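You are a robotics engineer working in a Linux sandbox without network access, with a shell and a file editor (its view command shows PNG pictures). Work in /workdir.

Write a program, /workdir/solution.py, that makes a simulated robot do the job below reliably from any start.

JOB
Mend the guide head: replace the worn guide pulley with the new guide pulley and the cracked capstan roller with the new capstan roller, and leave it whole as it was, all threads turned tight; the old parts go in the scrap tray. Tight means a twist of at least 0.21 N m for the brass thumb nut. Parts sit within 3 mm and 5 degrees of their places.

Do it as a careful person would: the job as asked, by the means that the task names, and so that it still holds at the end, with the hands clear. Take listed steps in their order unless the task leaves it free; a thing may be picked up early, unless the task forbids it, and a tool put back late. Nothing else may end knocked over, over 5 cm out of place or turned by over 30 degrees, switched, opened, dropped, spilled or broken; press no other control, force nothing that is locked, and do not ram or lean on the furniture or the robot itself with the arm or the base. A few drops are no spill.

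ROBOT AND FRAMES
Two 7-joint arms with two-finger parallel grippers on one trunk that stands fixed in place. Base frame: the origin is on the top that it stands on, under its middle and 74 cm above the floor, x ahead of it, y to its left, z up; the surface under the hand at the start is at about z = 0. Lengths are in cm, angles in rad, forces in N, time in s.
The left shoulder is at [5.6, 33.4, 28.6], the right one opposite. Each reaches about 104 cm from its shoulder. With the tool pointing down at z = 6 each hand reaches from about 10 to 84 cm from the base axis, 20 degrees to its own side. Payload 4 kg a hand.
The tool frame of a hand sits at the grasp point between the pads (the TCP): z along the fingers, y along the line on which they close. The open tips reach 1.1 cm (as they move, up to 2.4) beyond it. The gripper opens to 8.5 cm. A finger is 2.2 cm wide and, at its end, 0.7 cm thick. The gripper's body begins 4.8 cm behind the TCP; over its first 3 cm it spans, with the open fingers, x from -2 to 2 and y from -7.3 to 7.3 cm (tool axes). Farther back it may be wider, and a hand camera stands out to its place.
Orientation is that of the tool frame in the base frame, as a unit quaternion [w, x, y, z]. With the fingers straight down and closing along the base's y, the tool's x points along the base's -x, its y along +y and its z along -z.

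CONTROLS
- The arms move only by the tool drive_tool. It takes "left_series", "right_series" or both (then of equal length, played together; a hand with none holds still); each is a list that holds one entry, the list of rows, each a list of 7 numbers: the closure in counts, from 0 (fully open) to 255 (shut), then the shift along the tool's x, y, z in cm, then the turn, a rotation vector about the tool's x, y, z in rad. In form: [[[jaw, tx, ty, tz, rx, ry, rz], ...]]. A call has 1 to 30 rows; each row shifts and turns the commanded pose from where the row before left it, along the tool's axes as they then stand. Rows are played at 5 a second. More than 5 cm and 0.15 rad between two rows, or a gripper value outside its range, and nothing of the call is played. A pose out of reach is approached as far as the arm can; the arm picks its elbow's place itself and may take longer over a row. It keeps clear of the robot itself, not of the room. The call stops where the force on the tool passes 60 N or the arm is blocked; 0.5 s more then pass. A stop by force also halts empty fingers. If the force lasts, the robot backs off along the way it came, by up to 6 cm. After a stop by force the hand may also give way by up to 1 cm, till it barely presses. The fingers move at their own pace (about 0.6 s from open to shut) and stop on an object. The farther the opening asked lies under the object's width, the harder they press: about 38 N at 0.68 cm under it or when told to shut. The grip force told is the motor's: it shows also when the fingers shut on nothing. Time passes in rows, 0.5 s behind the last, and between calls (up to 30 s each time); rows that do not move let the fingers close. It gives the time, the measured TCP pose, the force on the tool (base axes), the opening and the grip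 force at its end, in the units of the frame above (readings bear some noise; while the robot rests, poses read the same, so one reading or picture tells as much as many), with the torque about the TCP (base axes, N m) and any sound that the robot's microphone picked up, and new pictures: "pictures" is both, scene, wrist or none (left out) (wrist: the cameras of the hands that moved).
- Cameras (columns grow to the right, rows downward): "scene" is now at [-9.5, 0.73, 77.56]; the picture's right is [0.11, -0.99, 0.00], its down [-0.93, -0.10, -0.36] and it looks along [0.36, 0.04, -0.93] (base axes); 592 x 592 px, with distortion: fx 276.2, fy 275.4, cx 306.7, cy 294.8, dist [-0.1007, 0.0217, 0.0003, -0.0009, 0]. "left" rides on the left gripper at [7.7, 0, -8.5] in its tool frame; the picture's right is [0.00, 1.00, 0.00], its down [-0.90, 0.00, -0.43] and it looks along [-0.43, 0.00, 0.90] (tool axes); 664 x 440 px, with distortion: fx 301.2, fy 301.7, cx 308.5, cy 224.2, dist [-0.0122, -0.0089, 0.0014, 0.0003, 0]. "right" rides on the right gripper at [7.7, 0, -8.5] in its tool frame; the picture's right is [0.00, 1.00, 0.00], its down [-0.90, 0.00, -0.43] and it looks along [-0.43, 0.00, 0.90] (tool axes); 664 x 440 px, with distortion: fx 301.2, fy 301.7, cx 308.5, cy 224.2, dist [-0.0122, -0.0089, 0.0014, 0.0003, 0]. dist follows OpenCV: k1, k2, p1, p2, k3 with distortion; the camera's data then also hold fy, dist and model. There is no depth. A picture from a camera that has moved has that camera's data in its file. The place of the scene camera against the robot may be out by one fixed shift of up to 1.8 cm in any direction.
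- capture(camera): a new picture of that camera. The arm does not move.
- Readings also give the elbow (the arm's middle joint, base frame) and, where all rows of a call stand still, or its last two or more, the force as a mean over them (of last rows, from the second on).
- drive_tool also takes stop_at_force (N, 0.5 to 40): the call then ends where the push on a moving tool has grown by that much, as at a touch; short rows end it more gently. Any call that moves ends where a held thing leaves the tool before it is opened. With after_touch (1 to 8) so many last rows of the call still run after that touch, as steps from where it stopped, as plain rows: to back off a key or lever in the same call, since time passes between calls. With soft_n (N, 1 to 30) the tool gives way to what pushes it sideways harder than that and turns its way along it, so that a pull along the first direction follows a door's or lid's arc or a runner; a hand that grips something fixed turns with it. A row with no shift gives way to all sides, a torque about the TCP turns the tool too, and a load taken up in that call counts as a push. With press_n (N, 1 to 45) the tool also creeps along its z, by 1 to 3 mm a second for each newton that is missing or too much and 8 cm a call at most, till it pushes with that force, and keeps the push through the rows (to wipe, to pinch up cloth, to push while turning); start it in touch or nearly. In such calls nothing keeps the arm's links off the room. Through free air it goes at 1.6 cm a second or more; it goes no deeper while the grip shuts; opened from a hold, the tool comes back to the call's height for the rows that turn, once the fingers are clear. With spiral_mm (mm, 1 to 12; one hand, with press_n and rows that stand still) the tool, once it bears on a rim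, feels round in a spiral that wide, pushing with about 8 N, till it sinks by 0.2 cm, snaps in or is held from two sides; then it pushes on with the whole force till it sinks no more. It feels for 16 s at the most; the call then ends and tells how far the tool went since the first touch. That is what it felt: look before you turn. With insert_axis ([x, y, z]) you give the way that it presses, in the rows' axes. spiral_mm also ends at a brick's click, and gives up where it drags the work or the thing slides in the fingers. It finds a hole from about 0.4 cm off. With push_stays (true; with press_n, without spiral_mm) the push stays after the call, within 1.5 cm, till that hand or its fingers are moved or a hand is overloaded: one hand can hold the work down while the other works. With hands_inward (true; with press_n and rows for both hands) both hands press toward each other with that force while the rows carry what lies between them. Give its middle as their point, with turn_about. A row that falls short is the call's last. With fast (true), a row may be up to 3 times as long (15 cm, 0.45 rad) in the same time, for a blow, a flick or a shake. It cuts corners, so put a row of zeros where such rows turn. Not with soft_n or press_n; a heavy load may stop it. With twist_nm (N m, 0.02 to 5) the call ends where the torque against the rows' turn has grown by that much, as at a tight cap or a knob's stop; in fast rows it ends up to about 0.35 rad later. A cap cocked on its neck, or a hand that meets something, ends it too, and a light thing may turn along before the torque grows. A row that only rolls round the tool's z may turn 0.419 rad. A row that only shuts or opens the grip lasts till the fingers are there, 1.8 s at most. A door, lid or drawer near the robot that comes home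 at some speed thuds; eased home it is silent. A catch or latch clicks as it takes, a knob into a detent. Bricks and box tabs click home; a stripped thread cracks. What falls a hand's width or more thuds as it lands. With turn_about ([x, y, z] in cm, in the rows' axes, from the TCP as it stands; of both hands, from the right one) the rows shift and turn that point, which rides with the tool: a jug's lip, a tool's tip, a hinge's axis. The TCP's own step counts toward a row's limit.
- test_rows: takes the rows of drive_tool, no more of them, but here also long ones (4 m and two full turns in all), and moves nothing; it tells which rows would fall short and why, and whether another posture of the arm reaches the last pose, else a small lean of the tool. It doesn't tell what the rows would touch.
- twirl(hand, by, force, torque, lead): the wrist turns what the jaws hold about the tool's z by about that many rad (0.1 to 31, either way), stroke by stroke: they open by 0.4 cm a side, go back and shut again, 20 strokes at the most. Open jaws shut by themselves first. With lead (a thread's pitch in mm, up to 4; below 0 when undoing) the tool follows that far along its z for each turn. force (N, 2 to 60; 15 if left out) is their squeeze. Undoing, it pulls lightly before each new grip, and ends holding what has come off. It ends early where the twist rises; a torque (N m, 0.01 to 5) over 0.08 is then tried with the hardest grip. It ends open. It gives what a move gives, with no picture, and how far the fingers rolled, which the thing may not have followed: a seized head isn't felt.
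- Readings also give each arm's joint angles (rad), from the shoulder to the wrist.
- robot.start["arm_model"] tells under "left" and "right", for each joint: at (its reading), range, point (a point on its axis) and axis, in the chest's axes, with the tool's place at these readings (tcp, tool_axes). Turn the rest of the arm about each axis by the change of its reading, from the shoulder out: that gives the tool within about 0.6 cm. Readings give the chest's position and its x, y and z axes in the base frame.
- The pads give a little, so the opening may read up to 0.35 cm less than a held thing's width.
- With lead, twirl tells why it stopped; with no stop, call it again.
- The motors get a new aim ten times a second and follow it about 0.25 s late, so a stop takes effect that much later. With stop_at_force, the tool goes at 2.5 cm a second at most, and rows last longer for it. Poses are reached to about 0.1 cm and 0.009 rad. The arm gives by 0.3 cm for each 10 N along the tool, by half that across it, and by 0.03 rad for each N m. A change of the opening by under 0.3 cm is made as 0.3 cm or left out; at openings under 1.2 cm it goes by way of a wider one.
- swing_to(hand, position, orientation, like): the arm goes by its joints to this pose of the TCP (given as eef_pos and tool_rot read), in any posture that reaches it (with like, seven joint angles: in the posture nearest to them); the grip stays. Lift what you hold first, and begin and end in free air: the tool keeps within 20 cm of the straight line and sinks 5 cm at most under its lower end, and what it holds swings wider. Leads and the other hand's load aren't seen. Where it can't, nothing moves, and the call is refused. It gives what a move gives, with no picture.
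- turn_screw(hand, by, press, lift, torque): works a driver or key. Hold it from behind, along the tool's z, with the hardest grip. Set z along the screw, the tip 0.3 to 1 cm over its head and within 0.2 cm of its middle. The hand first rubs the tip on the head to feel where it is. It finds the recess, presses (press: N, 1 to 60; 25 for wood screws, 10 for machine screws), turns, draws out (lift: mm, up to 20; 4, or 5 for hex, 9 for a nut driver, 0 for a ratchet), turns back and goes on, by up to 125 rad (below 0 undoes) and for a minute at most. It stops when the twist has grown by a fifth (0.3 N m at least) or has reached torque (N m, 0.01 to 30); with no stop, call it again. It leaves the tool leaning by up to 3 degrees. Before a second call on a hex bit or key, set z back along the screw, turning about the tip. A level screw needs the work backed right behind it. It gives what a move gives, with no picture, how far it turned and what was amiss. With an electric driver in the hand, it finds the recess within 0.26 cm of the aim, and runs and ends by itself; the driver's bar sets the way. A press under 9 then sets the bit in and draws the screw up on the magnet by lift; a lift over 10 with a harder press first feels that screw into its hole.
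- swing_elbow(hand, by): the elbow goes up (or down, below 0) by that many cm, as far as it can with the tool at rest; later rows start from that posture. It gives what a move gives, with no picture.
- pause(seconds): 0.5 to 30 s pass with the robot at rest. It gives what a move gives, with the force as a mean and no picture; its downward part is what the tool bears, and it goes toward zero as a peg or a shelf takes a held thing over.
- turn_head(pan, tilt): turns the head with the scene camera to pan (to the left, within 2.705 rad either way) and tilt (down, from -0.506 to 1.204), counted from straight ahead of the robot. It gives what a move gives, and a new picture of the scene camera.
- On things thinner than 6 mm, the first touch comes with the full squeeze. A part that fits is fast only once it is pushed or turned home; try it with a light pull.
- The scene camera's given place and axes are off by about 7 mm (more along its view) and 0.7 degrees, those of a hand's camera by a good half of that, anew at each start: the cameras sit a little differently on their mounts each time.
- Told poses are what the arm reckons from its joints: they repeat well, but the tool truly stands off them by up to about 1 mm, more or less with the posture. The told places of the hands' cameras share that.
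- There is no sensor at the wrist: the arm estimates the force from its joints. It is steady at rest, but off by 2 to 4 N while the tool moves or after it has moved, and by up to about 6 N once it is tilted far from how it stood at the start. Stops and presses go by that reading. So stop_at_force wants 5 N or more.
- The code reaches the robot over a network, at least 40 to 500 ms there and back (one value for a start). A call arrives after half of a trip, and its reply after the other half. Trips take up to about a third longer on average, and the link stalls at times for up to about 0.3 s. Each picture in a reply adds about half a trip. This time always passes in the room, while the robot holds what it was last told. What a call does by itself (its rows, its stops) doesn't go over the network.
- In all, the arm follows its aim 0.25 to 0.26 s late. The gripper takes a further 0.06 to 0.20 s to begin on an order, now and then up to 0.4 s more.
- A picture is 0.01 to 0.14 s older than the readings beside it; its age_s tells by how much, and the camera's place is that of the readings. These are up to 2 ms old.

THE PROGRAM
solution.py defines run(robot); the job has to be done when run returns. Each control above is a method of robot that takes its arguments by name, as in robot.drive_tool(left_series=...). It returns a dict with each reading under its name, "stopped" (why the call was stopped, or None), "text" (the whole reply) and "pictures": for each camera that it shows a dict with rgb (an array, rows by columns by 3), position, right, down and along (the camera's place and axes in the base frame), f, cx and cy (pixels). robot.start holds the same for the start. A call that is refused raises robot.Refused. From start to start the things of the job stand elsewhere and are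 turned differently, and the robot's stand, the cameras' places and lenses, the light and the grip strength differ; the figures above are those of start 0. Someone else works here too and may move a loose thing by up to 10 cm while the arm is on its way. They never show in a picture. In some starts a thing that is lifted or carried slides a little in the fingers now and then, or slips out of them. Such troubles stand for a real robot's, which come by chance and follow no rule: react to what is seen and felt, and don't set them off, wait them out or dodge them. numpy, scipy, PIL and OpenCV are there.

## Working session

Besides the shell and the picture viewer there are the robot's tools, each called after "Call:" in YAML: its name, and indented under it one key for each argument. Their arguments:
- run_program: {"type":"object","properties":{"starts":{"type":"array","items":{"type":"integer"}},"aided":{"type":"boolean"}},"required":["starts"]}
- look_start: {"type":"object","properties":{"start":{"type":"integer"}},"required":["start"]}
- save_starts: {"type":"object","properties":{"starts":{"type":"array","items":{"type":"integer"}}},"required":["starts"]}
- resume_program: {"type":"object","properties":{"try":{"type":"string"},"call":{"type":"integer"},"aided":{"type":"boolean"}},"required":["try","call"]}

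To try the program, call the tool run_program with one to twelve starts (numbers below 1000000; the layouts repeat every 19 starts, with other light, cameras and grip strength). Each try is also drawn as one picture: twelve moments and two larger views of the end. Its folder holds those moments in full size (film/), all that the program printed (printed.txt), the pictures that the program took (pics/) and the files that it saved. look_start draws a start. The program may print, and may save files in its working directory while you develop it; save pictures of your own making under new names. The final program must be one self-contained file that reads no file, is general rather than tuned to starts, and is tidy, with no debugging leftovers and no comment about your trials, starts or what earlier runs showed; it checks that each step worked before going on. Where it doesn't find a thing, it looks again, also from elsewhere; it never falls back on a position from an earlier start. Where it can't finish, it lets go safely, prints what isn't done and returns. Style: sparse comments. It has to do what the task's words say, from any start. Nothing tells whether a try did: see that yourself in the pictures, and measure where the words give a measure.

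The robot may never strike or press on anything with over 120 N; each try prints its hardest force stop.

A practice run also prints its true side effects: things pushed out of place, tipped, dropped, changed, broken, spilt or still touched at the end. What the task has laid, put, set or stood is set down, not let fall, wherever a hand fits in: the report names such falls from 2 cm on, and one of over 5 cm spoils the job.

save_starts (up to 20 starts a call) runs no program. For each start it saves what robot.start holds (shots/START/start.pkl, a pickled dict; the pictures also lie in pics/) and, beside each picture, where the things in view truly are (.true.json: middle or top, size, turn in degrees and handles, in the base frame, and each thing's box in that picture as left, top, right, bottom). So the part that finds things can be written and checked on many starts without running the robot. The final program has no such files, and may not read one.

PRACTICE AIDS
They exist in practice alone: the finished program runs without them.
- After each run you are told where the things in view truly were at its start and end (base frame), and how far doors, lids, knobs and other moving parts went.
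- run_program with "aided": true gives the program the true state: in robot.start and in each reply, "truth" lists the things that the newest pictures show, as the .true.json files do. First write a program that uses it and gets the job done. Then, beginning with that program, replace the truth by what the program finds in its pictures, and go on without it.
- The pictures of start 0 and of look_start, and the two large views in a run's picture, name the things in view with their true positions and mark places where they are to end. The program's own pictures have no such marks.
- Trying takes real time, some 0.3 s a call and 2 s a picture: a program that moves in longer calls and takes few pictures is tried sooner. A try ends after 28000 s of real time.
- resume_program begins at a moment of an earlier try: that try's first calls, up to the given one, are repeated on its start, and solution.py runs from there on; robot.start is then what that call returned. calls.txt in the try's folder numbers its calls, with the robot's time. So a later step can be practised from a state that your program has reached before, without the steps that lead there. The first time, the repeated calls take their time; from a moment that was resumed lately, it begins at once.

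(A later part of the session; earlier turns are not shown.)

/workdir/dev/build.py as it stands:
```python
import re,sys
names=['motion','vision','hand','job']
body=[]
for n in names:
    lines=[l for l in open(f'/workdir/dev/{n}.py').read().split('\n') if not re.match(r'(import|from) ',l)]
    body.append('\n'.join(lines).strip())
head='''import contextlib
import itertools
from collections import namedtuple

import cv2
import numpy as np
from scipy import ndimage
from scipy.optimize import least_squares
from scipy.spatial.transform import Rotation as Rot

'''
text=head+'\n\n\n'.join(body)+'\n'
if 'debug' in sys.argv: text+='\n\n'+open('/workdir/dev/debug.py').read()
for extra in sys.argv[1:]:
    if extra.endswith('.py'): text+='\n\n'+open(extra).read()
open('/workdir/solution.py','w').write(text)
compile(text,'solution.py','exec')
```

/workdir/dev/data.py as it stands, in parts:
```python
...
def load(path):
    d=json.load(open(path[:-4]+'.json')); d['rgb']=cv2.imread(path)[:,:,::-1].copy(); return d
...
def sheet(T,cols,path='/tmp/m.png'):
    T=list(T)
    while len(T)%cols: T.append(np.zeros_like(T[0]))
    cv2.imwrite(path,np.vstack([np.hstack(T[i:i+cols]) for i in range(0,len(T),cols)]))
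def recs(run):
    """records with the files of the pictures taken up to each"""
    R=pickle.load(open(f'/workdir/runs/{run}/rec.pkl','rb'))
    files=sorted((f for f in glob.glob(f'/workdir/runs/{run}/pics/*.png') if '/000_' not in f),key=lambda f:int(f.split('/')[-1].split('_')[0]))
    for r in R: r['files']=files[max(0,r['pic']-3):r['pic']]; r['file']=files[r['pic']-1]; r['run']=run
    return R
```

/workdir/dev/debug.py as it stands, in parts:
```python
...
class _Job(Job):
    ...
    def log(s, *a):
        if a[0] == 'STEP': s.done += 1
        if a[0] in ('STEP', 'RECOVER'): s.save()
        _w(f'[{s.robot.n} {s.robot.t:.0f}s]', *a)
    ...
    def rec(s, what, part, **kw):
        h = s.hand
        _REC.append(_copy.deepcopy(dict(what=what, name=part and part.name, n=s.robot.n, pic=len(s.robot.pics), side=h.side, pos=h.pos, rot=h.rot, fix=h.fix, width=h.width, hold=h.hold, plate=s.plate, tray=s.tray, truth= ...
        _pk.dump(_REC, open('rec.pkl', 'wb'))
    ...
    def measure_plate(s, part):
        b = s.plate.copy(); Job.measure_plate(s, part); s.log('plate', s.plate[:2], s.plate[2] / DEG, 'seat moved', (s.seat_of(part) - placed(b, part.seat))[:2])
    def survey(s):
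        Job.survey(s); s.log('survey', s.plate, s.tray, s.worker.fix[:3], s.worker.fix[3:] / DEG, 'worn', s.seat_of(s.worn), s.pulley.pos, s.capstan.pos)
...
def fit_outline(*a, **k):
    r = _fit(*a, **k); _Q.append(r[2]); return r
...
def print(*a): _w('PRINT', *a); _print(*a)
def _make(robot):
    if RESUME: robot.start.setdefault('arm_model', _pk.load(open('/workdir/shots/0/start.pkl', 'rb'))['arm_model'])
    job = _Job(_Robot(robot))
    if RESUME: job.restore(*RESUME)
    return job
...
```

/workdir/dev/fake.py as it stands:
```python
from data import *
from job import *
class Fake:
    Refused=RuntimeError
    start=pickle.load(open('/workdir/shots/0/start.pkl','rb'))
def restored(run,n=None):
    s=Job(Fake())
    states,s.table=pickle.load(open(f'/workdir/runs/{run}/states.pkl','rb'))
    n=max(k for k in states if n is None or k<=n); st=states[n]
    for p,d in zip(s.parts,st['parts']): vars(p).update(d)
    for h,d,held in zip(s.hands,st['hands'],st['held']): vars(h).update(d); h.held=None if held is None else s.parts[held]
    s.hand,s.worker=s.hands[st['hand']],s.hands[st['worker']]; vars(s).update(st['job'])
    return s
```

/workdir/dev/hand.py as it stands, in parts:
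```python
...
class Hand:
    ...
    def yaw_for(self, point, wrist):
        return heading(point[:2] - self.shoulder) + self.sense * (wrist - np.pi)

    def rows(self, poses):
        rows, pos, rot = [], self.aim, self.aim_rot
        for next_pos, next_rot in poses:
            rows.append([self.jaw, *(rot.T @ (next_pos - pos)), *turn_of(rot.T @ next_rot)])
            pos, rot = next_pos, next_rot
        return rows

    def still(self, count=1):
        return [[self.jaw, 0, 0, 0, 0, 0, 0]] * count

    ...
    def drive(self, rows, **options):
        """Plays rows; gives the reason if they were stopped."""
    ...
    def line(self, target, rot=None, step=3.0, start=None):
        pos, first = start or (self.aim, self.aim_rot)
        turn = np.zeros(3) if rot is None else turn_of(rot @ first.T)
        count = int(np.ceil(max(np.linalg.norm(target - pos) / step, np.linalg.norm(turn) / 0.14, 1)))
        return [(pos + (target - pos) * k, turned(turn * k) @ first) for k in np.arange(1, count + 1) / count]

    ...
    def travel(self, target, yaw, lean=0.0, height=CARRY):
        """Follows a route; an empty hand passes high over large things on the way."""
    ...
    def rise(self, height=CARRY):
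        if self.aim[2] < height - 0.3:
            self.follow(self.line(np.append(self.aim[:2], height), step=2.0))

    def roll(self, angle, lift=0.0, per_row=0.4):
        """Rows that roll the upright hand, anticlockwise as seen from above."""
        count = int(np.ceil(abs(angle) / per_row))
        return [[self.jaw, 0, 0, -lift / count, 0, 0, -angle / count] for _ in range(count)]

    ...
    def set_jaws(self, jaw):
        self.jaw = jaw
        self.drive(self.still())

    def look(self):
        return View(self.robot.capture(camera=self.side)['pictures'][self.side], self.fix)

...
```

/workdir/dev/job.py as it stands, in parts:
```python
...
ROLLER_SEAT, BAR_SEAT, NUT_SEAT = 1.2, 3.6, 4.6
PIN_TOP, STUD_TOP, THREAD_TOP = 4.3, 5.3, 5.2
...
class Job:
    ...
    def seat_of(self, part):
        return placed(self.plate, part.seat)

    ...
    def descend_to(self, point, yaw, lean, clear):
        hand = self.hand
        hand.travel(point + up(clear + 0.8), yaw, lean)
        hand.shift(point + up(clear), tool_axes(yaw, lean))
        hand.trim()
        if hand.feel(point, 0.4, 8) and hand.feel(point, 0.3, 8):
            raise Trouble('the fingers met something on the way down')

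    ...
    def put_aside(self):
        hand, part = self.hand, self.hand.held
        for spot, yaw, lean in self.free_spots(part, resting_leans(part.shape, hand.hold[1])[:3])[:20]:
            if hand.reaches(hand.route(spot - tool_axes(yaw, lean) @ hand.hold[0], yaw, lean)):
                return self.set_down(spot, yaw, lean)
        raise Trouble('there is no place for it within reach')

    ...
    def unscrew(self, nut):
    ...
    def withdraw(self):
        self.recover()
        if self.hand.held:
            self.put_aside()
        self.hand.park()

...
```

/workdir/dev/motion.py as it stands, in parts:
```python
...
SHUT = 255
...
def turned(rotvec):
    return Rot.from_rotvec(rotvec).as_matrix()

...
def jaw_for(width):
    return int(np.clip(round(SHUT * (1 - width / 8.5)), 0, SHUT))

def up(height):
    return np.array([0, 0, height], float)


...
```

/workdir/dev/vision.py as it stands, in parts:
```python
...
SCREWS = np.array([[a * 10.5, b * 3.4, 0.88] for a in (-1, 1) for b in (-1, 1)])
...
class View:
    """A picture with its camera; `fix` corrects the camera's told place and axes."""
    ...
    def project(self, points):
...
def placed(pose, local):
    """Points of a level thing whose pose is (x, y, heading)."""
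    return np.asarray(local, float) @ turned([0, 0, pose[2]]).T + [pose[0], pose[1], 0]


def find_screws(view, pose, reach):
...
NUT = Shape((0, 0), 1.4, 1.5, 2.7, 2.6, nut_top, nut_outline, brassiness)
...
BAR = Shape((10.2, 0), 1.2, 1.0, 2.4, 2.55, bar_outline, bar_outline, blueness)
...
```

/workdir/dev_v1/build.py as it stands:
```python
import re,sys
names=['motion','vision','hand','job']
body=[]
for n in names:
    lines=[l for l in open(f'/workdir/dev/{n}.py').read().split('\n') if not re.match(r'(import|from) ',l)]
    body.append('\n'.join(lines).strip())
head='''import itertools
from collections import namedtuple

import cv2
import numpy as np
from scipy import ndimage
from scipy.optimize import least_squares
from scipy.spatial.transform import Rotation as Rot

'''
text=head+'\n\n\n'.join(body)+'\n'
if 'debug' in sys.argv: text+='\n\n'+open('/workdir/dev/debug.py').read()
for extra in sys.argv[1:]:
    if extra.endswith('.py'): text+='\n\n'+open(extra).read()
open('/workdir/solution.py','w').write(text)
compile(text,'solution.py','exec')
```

```bash
cd /workdir; cat > /tmp/pull.py <<'E'
def run(robot):
    job = _make(robot); job.survey(); hand = job.worker
    def trial(nut, caught):
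        start = hand.aim.copy(); hand.drive(hand.still(2))
        hand.look(); job.rec('before', nut, seat=nut.seat)
        hand.drive(hand.rows(hand.line(start + up(0.7), step=0.1)))
        hand.look(); job.rec('after', nut, seat=nut.seat, caught=caught); job.log('trial', caught, hand.force, hand.moment)
        hand.drive(hand.rows(hand.line(start, step=0.1)))
    for nut in job.nuts:
        hand.jaw = jaw_for(NUT.width + 1.8); job.measure_plate(nut); seat = job.seat_of(nut)
        job.descend_to(seat + up(NUT.grip), hand.yaw_for(seat, -2.6), 0.0, 2.3)
        for k in range(7):
            hand.set_jaws(SHUT); trial(nut, True); hand.set_jaws(jaw_for(NUT.width + 1.4))
            if k < 6: hand.drive(hand.roll(hand.sense * 0.85))
        hand.rise()
        job.unscrew(nut); seat = job.seat_of(nut)
        for k in range(7):
            hand.travel(np.append(seat[:2], STUD_TOP + NUT.grip + 0.1), hand.yaw_for(seat, 2.6 - 0.85 * k), 0.0, 8.3)
            trial(nut, False)
        hand.rise(); job.put_aside()
    job.withdraw()
E
python3 dev/build.py debug /tmp/pull.py; dev/L 031_start75 200 | sed -n '/fit the new capstan/,+45p'
```

```text
[199 398s] STEP fit the new capstan roller
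[205 409s] spot new capstan roller True from z 37.95 [ 4.05 -23.38 0. ] q 0.49 err [-0.85 0.02 0. ] tilt 0 yaw 88.0
[217 409s] grip right turn -15.00 lean -35.00 along 0 open 7.12 room 3.31 cost 3.24
[223 419s] spot new capstan roller False from z 2.64 [ 4.86 -23.43 0. ]
PRINT mount new capstan roller: it is not where it was seen
[223 419s] RECOVER
[231 432s] spot new capstan roller False from z 38.09 [ 4.86 -23.43 0. ]
PRINT looking for the new capstan roller: it cannot be seen from two sides
[237 451s] spot new capstan roller True from z 37.88 [ 4.23 -22.93 0. ] q 0.57 err [-0.67 0.47 0. ] tilt 0 yaw 88.0
[253 451s] grip right turn -45.00 lean -35.00 along 0 open 7.12 room 2.15 cost 3.37
[259 461s] spot new capstan roller False from z 2.61 [ 4.84 -23.4 0. ]
PRINT mount new capstan roller: it is not where it was seen
[259 461s] RECOVER
PRINT looking for the new capstan roller: it cannot be seen from two sides
[284 515s] study new capstan roller [15.02 19.82 0. ] 3 False q 0.28 err [10.12 43.22 0. ] tilt 0 yaw 88.0
[295 540s] study new capstan roller [22.58 20.16 0. ] 3 False q 0.29 err [17.68 43.56 0. ] tilt 0 yaw 88.0
 # 298 565.10 left hand out of reach, approached as far as the arm can: row 27 (row 27: joint 1 at its end (1 is at the shoulder); short by 0.7 cm and 0.017 rad) [32.94, -65.1, 38.03] [27.63, 1.98, 37
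 # 299 567.10 left hand out of reach, approached as far as the arm can: row 6 (row 6: joint 1 at its end (1 is at the shoulder); short by 2.9 cm and 0.0 rad) [32.97, -65.09, 38.03] [27.59, 3.5, 22.93]
PRINT looking for the new capstan roller: the arm fell short
 # 301 568.70 left hand out of reach, approached as far as the arm can: row 1 (row 1: joint 1 at its end (1 is at the shoulder); short by 2.1 cm and 0.0 rad) [32.97, -65.1, 38.03] [27.6, 3.38, 22.93]
 ! 303 swing_to [-1.45, 0.36, -0.867, 1.311, 0.272, 1.592, 1.14] [32.97, -65.1, 38.03]
[318 603s] study new capstan roller [15.17 22.88 0. ] 3 False q 0.34 err [10.27 46.28 0. ] tilt 0 yaw 88.0
[340 655s] study new capstan roller [21.87 28.86 0. ] 3 False q 0.38 err [16.97 52.26 0. ] tilt 0 yaw 88.0
[353 694s] study new capstan roller [26.96 20.32 0. ] 3 False q 0.26 err [22.06 43.72 0. ] tilt 0 yaw 88.0
[364 728s] study new capstan roller [27.13 25.06 0. ] 3 False q 0.44 err [22.23 48.46 0. ] tilt 0 yaw 88.0
PRINT mount new capstan roller: it was not found
[372 760s] RECOVER
PRINT looking for the new capstan roller: it cannot be seen from two sides
[394 807s] study new capstan roller [15.05 19.82 0. ] 3 False q 0.27 err [10.15 43.22 0. ] tilt 0 yaw 88.0
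[407 838s] study new capstan roller [27.19 26.65 0. ] 3 False q 0.41 err [22.29 50.05 0. ] tilt 0 yaw 88.0
[416 856s] study new capstan roller [22. 28.94 0. ] 3 False q 0.42 err [17.1 52.34 0. ] tilt 0 yaw 88.0
[431 894s] study new capstan roller [21.6 23.99 0. ] 3 False q 0.33 err [16.7 47.39 0. ] tilt 0 yaw 88.0
[443 921s] study new capstan roller [15.21 22.71 0. ] 3 False q 0.35 err [10.31 46.11 0. ] tilt 0 yaw 88.0
[454 943s] study new capstan roller [26.77 20.31 0. ] 3 False q 0.27 err [21.87 43.71 0. ] tilt 0 yaw 88.0
PRINT mount new capstan roller: it was not found
[460 959s] RECOVER
PRINT looking for the new capstan roller: it cannot be seen from two sides
[485 1011s] study new capstan roller [15.01 19.83 0. ] 3 False q 0.28 err [10.11 43.23 0. ] tilt 0 yaw 88.0
[496 1031s] study new capstan roller [21.72 20.31 0. ] 3 False q 0.28 err [16.82 43.71 0. ] tilt 0 yaw 88.0
[509 1060s] study new capstan roller [20.81 28.43 0. ] 3 False q 0.40 err [15.91 51.83 0. ] tilt 0 yaw 88.0
[524 1094s] study new capstan roller [15.19 22.74 0. ] 3 False q 0.35 err [10.29 46.14 0. ] tilt 0 yaw 88.0
[537 1124s] study new capstan roller [26.71 27.6 0. ] 3 False q 0.38 err [21.81 51. 0. ] tilt 0 yaw 88.0
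[548 1156s] study new capstan roller [26.75 20.36 0. ] 3 False q 0.24 err [21.85 43.76 0. ] tilt 0 yaw 88.0
PRINT mount new capstan roller: it was not found
[554 1172s] RECOVER
PRINT looking for the new capstan roller: it cannot be seen from two sides
PRINT Not done: fit the new capstan roller; refit the bridge bar; screw a thumb nut tight; screw a thumb nut tight; check the finished work
[847 1886s] RECOVER
```

Call:
run_program:
  starts: [62,71]
  aided: true

```text
start 62: the program ran to its end; ended at 579 s after 317 calls; force stops 0; side effects: none; picture: runs/032_start62/film.png
truly, at the start (base frame, cm): guide pulley middle [30.5, 0.8, 2.3], turned -90.0 degrees; capstan roller middle [41.6, -6.9, 1.1], turned 117.0 degrees; guide pulley middle [25.8, -21.5, 1.1], turned -26.0 degrees; bridge bar middle [30.5, -5.0, 4.1], turned -90.0 degrees; brass thumb nut middle [30.5, 5.0, 5.3], turned -90.0 degrees; brass thumb nut middle [30.5, -15.0, 5.3], turned -90.0 degrees; worn guide pulley middle [30.5, -10.8, 2.3], turned -90.0 degrees; cracked capstan roller middle [30.5, -5.0, 2.3], turned -90.0 degrees; scrap tray top [31.0, 19.0, 0.4], turned -90.0 degrees; leaflet middle [61.3, 1.0, 13.3], turned -96.0 degrees; scrap tray middle [31.0, 19.0, 1.8], turned -90.0 degrees; guide head plate middle [30.5, -5.0, 2.7], turned -90.0 degrees; unpolished connector middle [24.0, 37.1, 3.6], turned -90.0 degrees; clamp knob middle [34.0, 41.5, 1.0], turned 0.0 degrees; unpolished connector middle [24.0, 40.3, 3.6], turned -90.0 degrees
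truly, at the end (base frame, cm): guide pulley middle [30.2, 1.0, 2.3], turned -91.0 degrees; capstan roller middle [41.6, -6.9, 1.1], turned 117.0 degrees; guide pulley middle [25.8, -21.5, 1.1], turned -26.0 degrees; bridge bar middle [30.1, -4.8, 4.1], turned -90.0 degrees; brass thumb nut middle [18.1, 8.5, 0.8], turned -14.0 degrees; brass thumb nut middle [36.6, -23.1, 0.8], turned -15.0 degrees; worn guide pulley middle [30.1, -10.6, 2.3], turned -92.0 degrees; cracked capstan roller middle [30.2, -4.9, 2.3], turned -92.0 degrees; scrap tray top [31.0, 19.0, 0.4], turned -90.0 degrees; eight-way polishing jig middle [30.5, 65.0, 5.6], turned -90.0 degrees; leaflet middle [56.9, 65.0, 13.3], turned -90.0 degrees; unpolished connector middle [24.0, 49.9, 3.6], turned -90.0 degrees; brass collar middle [34.0, 50.5, 0.6], turned 0.0 degrees; unpolished connector middle [24.0, 46.7, 3.6], turned -90.0 degrees; star clamp middle [35.0, 82.0, 1.7], turned -80.0 degrees; unpolished connector middle [24.0, 43.5, 3.6], turned -90.0 degrees

start 71: the program ran to its end; ended at 658 s after 317 calls; force stops 0; side effects: none; picture: runs/032_start71/film.png
truly, at the start (base frame, cm): guide pulley middle [25.5, 20.8, 2.3], turned -90.0 degrees; capstan roller middle [13.2, 10.5, 1.1], turned -45.0 degrees; guide pulley middle [35.0, 18.5, 1.1], turned -158.0 degrees; bridge bar middle [25.5, 15.0, 4.1], turned -90.0 degrees; brass thumb nut middle [25.5, 25.0, 5.3], turned -90.0 degrees; brass thumb nut middle [25.5, 5.0, 5.3], turned -90.0 degrees; worn guide pulley middle [25.5, 9.2, 2.3], turned -90.0 degrees; cracked capstan roller middle [25.5, 15.0, 2.3], turned -90.0 degrees; scrap tray top [26.0, 39.0, 0.4], turned -90.0 degrees; leaflet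 middle [54.0, 10.9, 13.3], turned -81.0 degrees; clamp knob middle [29.0, 61.5, 1.0], turned 0.0 degrees; leaflet middle [51.9, 85.0, 13.3], turned -90.0 degrees; brass collar middle [29.0, 70.5, 0.6], turned 0.0 degrees; guide head plate middle [25.5, 15.0, 2.7], turned -90.0 degrees; eight-way polishing jig middle [25.5, 85.0, 5.6], turned -90.0 degrees; scrap tray middle [26.0, 39.0, 1.8], turned -90.0 degrees
truly, at the end (base frame, cm): guide pulley middle [25.5, 20.7, 2.3], turned -90.0 degrees; capstan roller middle [13.2, 10.5, 1.1], turned -45.0 degrees; guide pulley middle [35.0, 18.5, 1.1], turned -158.0 degrees; bridge bar middle [25.5, 14.9, 4.1], turned -90.0 degrees; brass thumb nut middle [21.0, -6.0, 0.8], turned -12.0 degrees; brass thumb nut middle [30.0, -2.9, 0.8], turned -15.0 degrees; worn guide pulley middle [25.5, 9.1, 2.3], turned -91.0 degrees; cracked capstan roller middle [25.5, 14.9, 2.3], turned -91.0 degrees; scrap tray top [26.0, 39.0, 0.4], turned -90.0 degrees; clamp knob middle [29.0, 61.5, 1.0], turned 0.0 degrees; unpolished connector middle [19.0, 63.5, 3.6], turned -90.0 degrees; brass collar middle [29.0, 70.5, 0.6], turned 0.0 degrees; unpolished connector middle [19.0, 60.3, 3.6], turned -90.0 degrees; leaflet middle [51.9, 85.0, 13.3], turned -90.0 degrees; eight-way polishing jig middle [25.5, 85.0, 5.6], turned -90.0 degrees
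```

```bash
cd /workdir; cat > /tmp/a.py <<'E'
from data import *
from job import *
T=[]
def share1(a,b,plate,seat,rise):
    out=[]
    A={i:p for _,i,p in find_screws(a,plate,1.0)}; B={i:p for _,i,p in find_screws(b,plate,1.0)}
    for i in A:
        if i in B and SCREWS[i,0]*seat[0]>0:
            P=placed(plate,SCREWS[i]); e=b.project(P+rise)-b.project(P)
            m=(B[i]-b.project(P))-(A[i]-a.project(P)); out.append((round(m@e/(e@e),2),round(np.linalg.norm(e),1)))
    return out
def share2(a,b,plate,seat):
    z=[]
    o,ax=placed(plate,(0,0,BAR_SEAT)),turned(up(plate[2]))
    for v in (a,b):
        f=fit_outline([v],o,ax,BAR.outline,BAR.tone,(0.15,0.15,0.5,0,0.04,0.01),ax)
        z.append(((f.origin+f.axes@[seat[0],0,0])[2]-BAR_SEAT,f.agreement))
    return np.array(z).ravel()
for run in ('032_start62','032_start71'):
    R=[r for r in recs(run) if r['what'] in('before','after')]
    for p,q in zip(R[::2],R[1::2]):
        a,b=View(load(p['file']),p['fix']),View(load(q['file']),q['fix'])
        print(q['caught'],(q['pos']-p['pos']),share1(a,b,q['plate'],q['seat'],q['pos']-p['pos']),share2(a,b,q['plate'],q['seat']))
        if run[-1]=='1' and q['seat'][0]>0: T.append(cv2.resize(cv2.imread(q['file']),(332,220)))
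sheet(T,4)
E
dev/py /tmp/a.py; grep -h trial runs/032_start71/log.txt | cut -c1-90 | head -14
```

```text
True [-0.17  0.06  0.36] [(np.float64(0.76), np.float64(5.1)), (np.float64(0.53), np.float64(3.6))] [0.063 0.374 0.26  0.396]
True [0.1  0.07 0.4 ] [(np.float64(0.65), np.float64(3.9)), (np.float64(0.77), np.float64(4.5))] [-0.202  0.317 -0.283  0.205]
True [0.05 0.1  0.4 ] [(np.float64(0.56), np.float64(2.8))] [0.047 0.753 0.375 0.753]
True [-0.07  0.08  0.34] [(np.float64(0.99), np.float64(2.6))] [0.049 0.754 0.358 0.709]
True [0.05 0.03 0.4 ] [(np.float64(1.5), np.float64(3.0)), (np.float64(1.37), np.float64(3.5))] [0.034 0.725 0.389 0.725]
True [-0.02  0.1   0.41] [(np.float64(1.23), np.float64(1.3))] [0.082 0.733 0.401 0.726]
True [-0.03  0.12  0.34] [(np.float64(0.18), np.float64(2.6))] [0.064 0.789 0.312 0.797]
False [0.06 0.03 0.7 ] [(np.float64(0.13), np.float64(4.6))] [0.161 0.4   0.938 0.353]
False [-0.07 -0.01  0.59] [(np.float64(0.02), np.float64(3.7))] [-0.453  0.309 -0.291  0.307]
False [-0.02 -0.06  0.61] [(np.float64(-0.03), np.float64(5.9)), (np.float64(-0.05), np.float64(5.8))] [0.273 0.25  0.241 0.209]
False [-0.05 -0.01  0.6 ] [(np.float64(-0.05), np.float64(4.4))] [0.181 0.181 0.413 0.259]
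False [-0.03  0.01  0.58] [(np.float64(-0.09), np.float64(3.4))] [0.108 0.691 0.101 0.724]
False [ 0.   -0.03  0.51] [(np.float64(-0.02), np.float64(4.1)), (np.float64(-0.1), np.float64(2.7))] [0.34  0.181 0.535 0.153]
False [-0.08 -0.04  0.45] [(np.float64(-0.08), np.float64(3.2)), (np.float64(0.08), np.float64(2.6))] [-0.131  0.528 -0.093  0.5  ]
True [-0.01 -0.11  0.35] [(np.float64(1.27), np.float64(1.9)), (np.float64(1.57), np.float64(1.7))] [0.095 0.696 0.36  0.708]
True [-0.02 -0.06  0.33] [(np.float64(2.04), np.float64(1.7))] [0.008 0.732 0.315 0.77 ]
True [-0.01 -0.2   0.41] [(np.float64(0.67), np.float64(4.8))] [-0.005  0.79   0.295  0.77 ]
True [ 0.05 -0.19  0.29] [(np.float64(0.86), np.float64(5.0)), (np.float64(0.87), np.float64(5.5))] [ 0.188  0.186 -1.188  0.214]
True [-0.04  0.06  0.87] [(np.float64(0.11), np.float64(5.9)), (np.float64(-0.01), np.float64(6.7))] [-0.053  0.545 -0.074  0.547]
True [-0.01 -0.06  0.34] [(np.float64(0.39), np.float64(2.7))] [-0.178  0.632  0.324  0.606]
True [ 0.02 -0.15  0.39] [(np.float64(0.22), np.float64(2.6))] [0.051 0.735 0.471 0.767]
False [-0.02  0.01  0.74] [(np.float64(0.13), np.float64(4.1))] [-0.039  0.778  0.598  0.727]
False [-0.02  0.01  0.68] [(np.float64(0.24), np.float64(3.0))] [-0.191  0.813 -0.088  0.829]
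False [ 0.05 -0.02  0.69] [(np.float64(0.01), np.float64(5.1)), (np.float64(-0.01), np.float64(6.5))] [ 0.187  0.386 -0.184  0.429]
False [0.03 0.04 0.74] [(np.float64(-0.03), np.float64(5.5)), (np.float64(-0.04), np.float64(4.2))] [-0.087  0.32   0.103  0.263]
False [ 0.   -0.03  0.72] [(np.float64(0.05), np.float64(3.7))] [-0.083  0.811 -0.079  0.822]
False [-0.02 -0.01  0.69] [(np.float64(-0.04), np.float64(4.2))] [-0.012  0.85  -0.012  0.817]
False [-0.04 -0.04  0.72] [(np.float64(0.01), np.float64(5.8)), (np.float64(0.03), np.float64(5.1))] [-0.062  0.692 -0.227  0.555]
True [-0.06  0.03  0.4 ] [(np.float64(0.75), np.float64(4.7)), (np.float64(0.53), np.float64(3.8))] [0.011 0.736 0.353 0.754]
True [0.01 0.   0.32] [(np.float64(0.6), np.float64(1.9))] [-0.507  0.354 -0.854  0.396]
True [-0.03  0.06  0.31] [(np.float64(1.23), np.float64(2.3))] [0.109 0.737 0.253 0.716]
True [ 0.03 -0.01  0.41] [] [ 0.02   0.732 -0.342  0.417]
True [0.08 0.   0.35] [(np.float64(1.26), np.float64(3.3))] [-0.678  0.548 -0.353  0.54 ]
True [-0.02  0.11  0.45] [(np.float64(0.8), np.float64(2.0))] [-0.279  0.578  0.408  0.732]
True [-0.1   0.14  0.33] [(np.float64(0.68), np.float64(4.3))] [-0.307  0.592  0.204  0.61 ]
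False [ 0.   -0.03  0.67] [(np.float64(-0.13), np.float64(3.4))] [-0.147  0.578 -0.108  0.683]
False [0.03 0.06 0.68] [(np.float64(-0.08), np.float64(3.9))] [-0.033  0.803 -0.034  0.831]
False [-0.01 -0.02  0.73] [(np.float64(-0.07), np.float64(6.0)), (np.float64(0.01), np.float64(6.9))] [ 0.037  0.784 -0.1    0.888]
False [-0.06  0.02  0.73] [(np.float64(-0.01), np.float64(7.0)), (np.float64(-0.05), np.float64(5.5))] [0.081 0.744 0.261 0.627]
False [-0.05 -0.07  0.65] [(np.float64(0.02), np.float64(5.3))] [-0.058  0.824 -0.015  0.79 ]
False [-0.02  0.03  0.68] [(np.float64(0.03), np.float64(4.4))] [-0.234  0.638 -0.092  0.725]
False [-0.01 -0.02  0.71] [(np.float64(-0.04), np.float64(6.0)), (np.float64(-0.01), np.float64(5.1))] [-0.064  0.674 -0.039  0.626]
True [ 0.   -0.13  0.29] [(np.float64(2.59), np.float64(0.7))] [0.187 0.619 0.406 0.619]
True [-0.08 -0.1   0.25] [(np.float64(0.73), np.float64(2.9))] [0.008 0.701 0.243 0.725]
True [ 0.02 -0.22  0.14] [(np.float64(0.8), np.float64(4.8))] [-0.042  0.752  0.329  0.737]
True [ 0.06 -0.12  0.24] [] [-0.177  0.477 -0.796  0.306]
True [-0.07 -0.11  0.3 ] [(np.float64(0.71), np.float64(3.9))] [0.064 0.338 0.153 0.274]
True [ 0.03 -0.12  0.27] [(np.float64(0.9), np.float64(3.4))] [-0.079  0.769  0.221  0.75 ]
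True [ 0.06 -0.19  0.14] [(np.float64(0.51), np.float64(3.2))] [0.092 0.769 0.282 0.761]
False [-0.04  0.    0.72] [(np.float64(0.05), np.float64(4.8))] [ 0.159  0.803 -0.038  0.775]
False [ 0.06 -0.03  0.76] [(np.float64(0.11), np.float64(5.0))] [0.065 0.76  0.08  0.84 ]
False [-0.05  0.    0.67] [(np.float64(-0.09), np.float64(4.3)), (np.float64(-0.04), np.float64(5.5))] [0.024 0.211 0.    0.277]
False [ 0.   -0.04  0.69] [] [-0.056  0.581 -0.07   0.56 ]
False [0.   0.   0.74] [(np.float64(0.04), np.float64(4.0))] [-0.1    0.743 -0.046  0.794]
False [0.03 0.01 0.68] [(np.float64(0.04), np.float64(3.7))] [0.074 0.773 0.02  0.776]
False [-0.02 -0.06  0.64] [(np.float64(0.01), np.float64(5.4)), (np.float64(-0.01), np.float64(4.1))] [-0.058  0.815  0.058  0.742]
[30 69s] trial True [ -0.1   2.6 -12.8] [-0.12  0.12  0.01]
[38 81s] trial True [ -1.7   2.7 -13.5] [-0.3  -0.12 -0.18]
[46 93s] trial True [  0.    3.8 -12.3] [-0.44  0.32  0.12]
[54 105s] trial True [ -0.6   2.6 -13.3] [ 0.01 -0.25  0.07]
[62 118s] trial True [  0.1   2.9 -12.4] [-0.15  0.13 -0.36]
[70 130s] trial True [  0.2   1.3 -11.5] [-0.17  0.09 -0.18]
[78 143s] trial True [  0.2  -0.9 -11.7] [-0.2  -0.04 -0.17]
[120 266s] trial False [-0.1  0.4 -1.8] [-0.03 -0.15 -0.02]
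[126 275s] trial False [-0.7  0.6 -1.6] [0.14 0.1  0.06]
[132 285s] trial False [-0.1  2.7 -2.2] [-0.27  0.13 -0.06]
[138 294s] trial False [-1.   1.6 -1.7] [-0.31 -0.21 -0.03]
[144 303s] trial False [ 0.1 -0.3 -1.6] [ 0.11  0.19 -0.05]
[150 313s] trial False [-0.5  0.8 -3.2] [-0.02 -0.05 -0.14]
[156 322s] trial False [ 0.1  1.3 -2.6] [-0.14 -0.08 -0.08]
```

View /tmp/m.png

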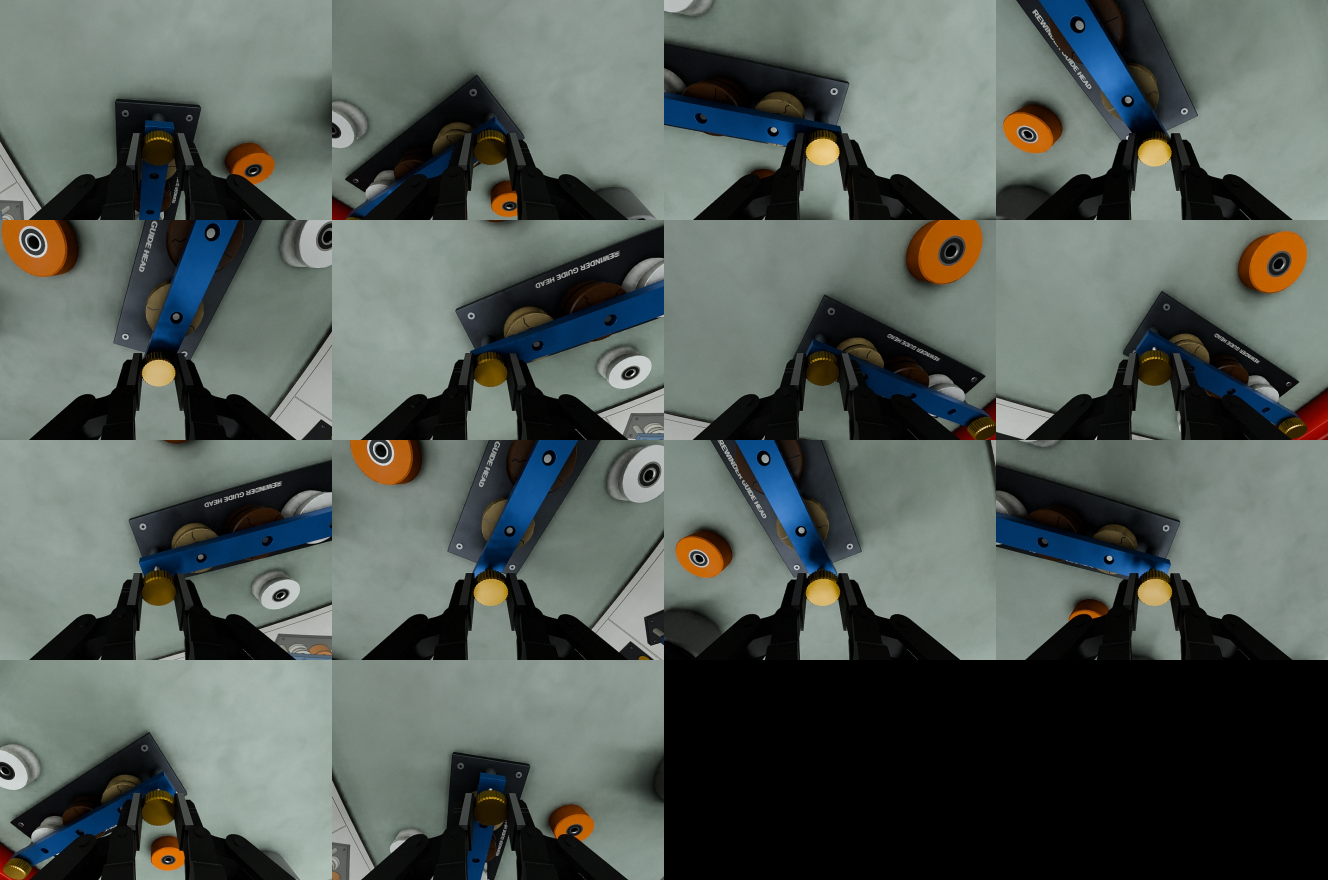

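```bash
cd /workdir; for s in 62 71; do for c in True False; do grep -h "trial $c" runs/032_start$s/log.txt | sed 's/.*trial [A-Za-z]* \[//; s/\].*//' | awk '{printf "%s ", $3}'; echo; done; done; grep -n -E "#|PRINT" runs/032_start62/log.txt | cut -c1-200 | head; grep -h " touch " runs/031*/log.txt | sed 's/.*\[//' | awk '{printf "%s ", $3}'
```

```text
-12.8 -11.8 -12.2 -13.1 -12.1 -12.2 -11. -12.5 -11.4 -10.1 -11.4 1.7 -11.7 -12.1 
-1.1 -0.4 -0.2 -1.4 -1.1 -0.7 -1. -1.1 -1.7 -2.1 -1.6 -1. -1.6 -1.3 
-12.8 -13.5 -12.3 -13.3 -12.4 -11.5 -11.7 -10.9 -13. -12.3 -10.6 -11.2 -12. -11.1 
-1.8 -1.6 -2.2 -1.7 -1.6 -3.2 -2.6 -2.1 -0.4 -1.5 -1.7 -2.3 -1.8 -1.6 
-2.6] -0.5] -0.2] 1.2] 1.2] 1. -1.1] -1.8] -2.3] 1.1] 0.4] 0. 0.1] 0.8] 0.8] 0.1] -2.3] 0.3] -0.4] 
```

```bash
cd /workdir; cat > /tmp/a.py <<'E'
from fake import *
R=[r for r in recs('031_start75') if r['what']=='spot' and r['name']=='new capstan roller'][:6]
T=[cv2.resize(cv2.imread(r['file']),(498,330)) for r in R]
for r in R: print(r['n'],r['pos'],r['ok'],r['rot'][:,2])
sheet(T,3)
E
dev/py /tmp/a.py
```

```text
205 [ 2.9   4.79 37.95] True [ 0.003  0.    -1.   ]
219 [  4.36 -22.34   9.59] True [-0.145 -0.559 -0.816]
221 [  5.13 -22.45   5.62] True [-0.152 -0.553 -0.819]
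223 [  5.13 -22.4    2.64] False [-0.151 -0.552 -0.82 ]
231 [ 1.46  4.63 38.09] False [ 0.  0. -1.]
237 [ 3.44  5.04 37.88] True [ 0.001  0.001 -1.   ]
```

View /tmp/m.png

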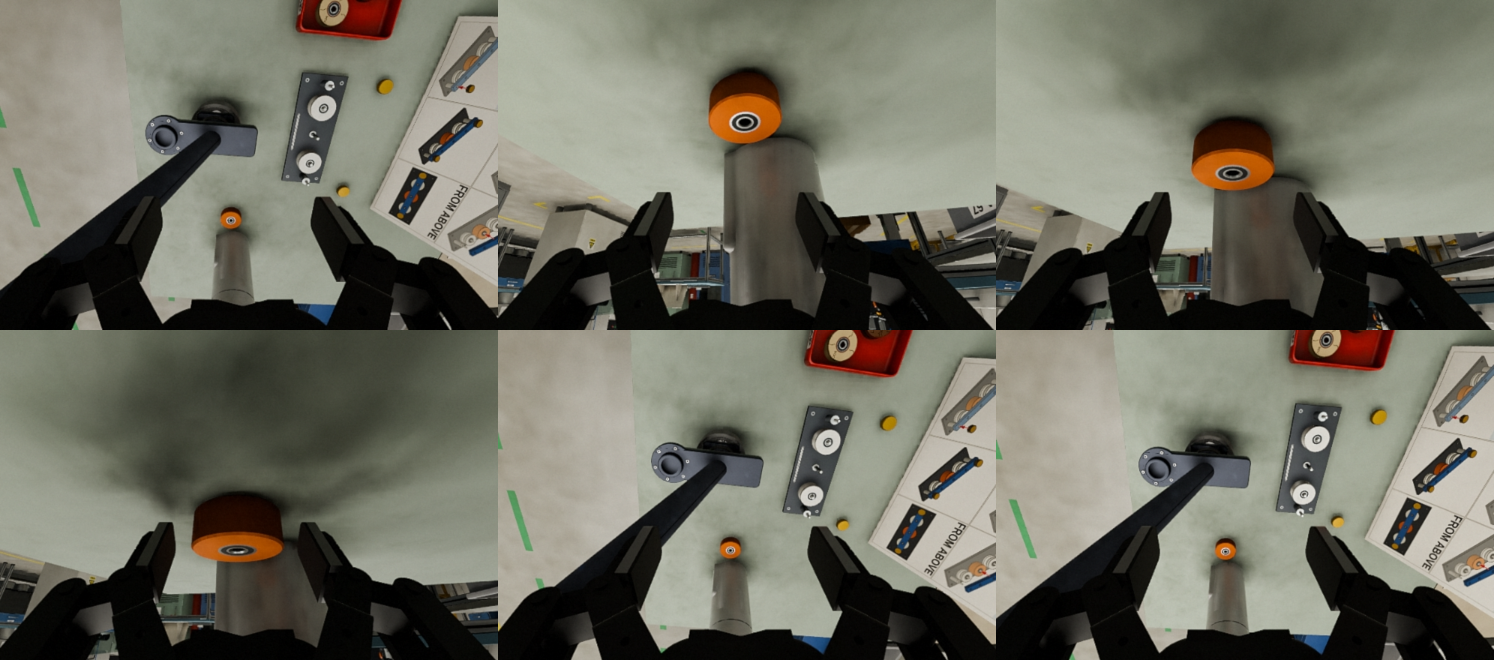

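```bash
cd /workdir; cat > /tmp/a.py <<'E'
from data import *
R=[r for r in recs('032_start62') if r['what'] in('before','after')]
for r in R[34:40]: print(r['what'],r['n'],r['pos'],r['width'])
sheet([cv2.imread(r['file'])[150:440,150:500] for r in R[36:40]],4)
E
dev/py /tmp/a.py; grep -h trial runs/032_start62/log.txt | sed -n 17,21p
```

```text
before 199 [30.13  5.06  7.2 ] 2.76
after 201 [30.18  4.87  7.49] 2.76
before 207 [30.14  5.02  7.18] 2.68
after 209 [30.1   5.08  8.05] 2.68
before 215 [30.13  5.01  7.18] 2.76
after 217 [30.12  4.95  7.52] 2.76
[193 342s] trial True [ -0.5  -2.7 -10.1] [ 0.29 -0.04 -0.1 ]
[201 352s] trial True [ -1.   -2.  -11.4] [ 0.17  0.13 -0.22]
[209 362s] trial True [-0.4 -0.5  1.7] [ 0.    0.05 -0.12]
[217 372s] trial True [ -0.6  -1.3 -11.7] [-0.04 -0.14 -0.14]
[225 382s] trial True [ -1.2  -1.7 -12.1] [-0.04 -0.08 -0.19]
```

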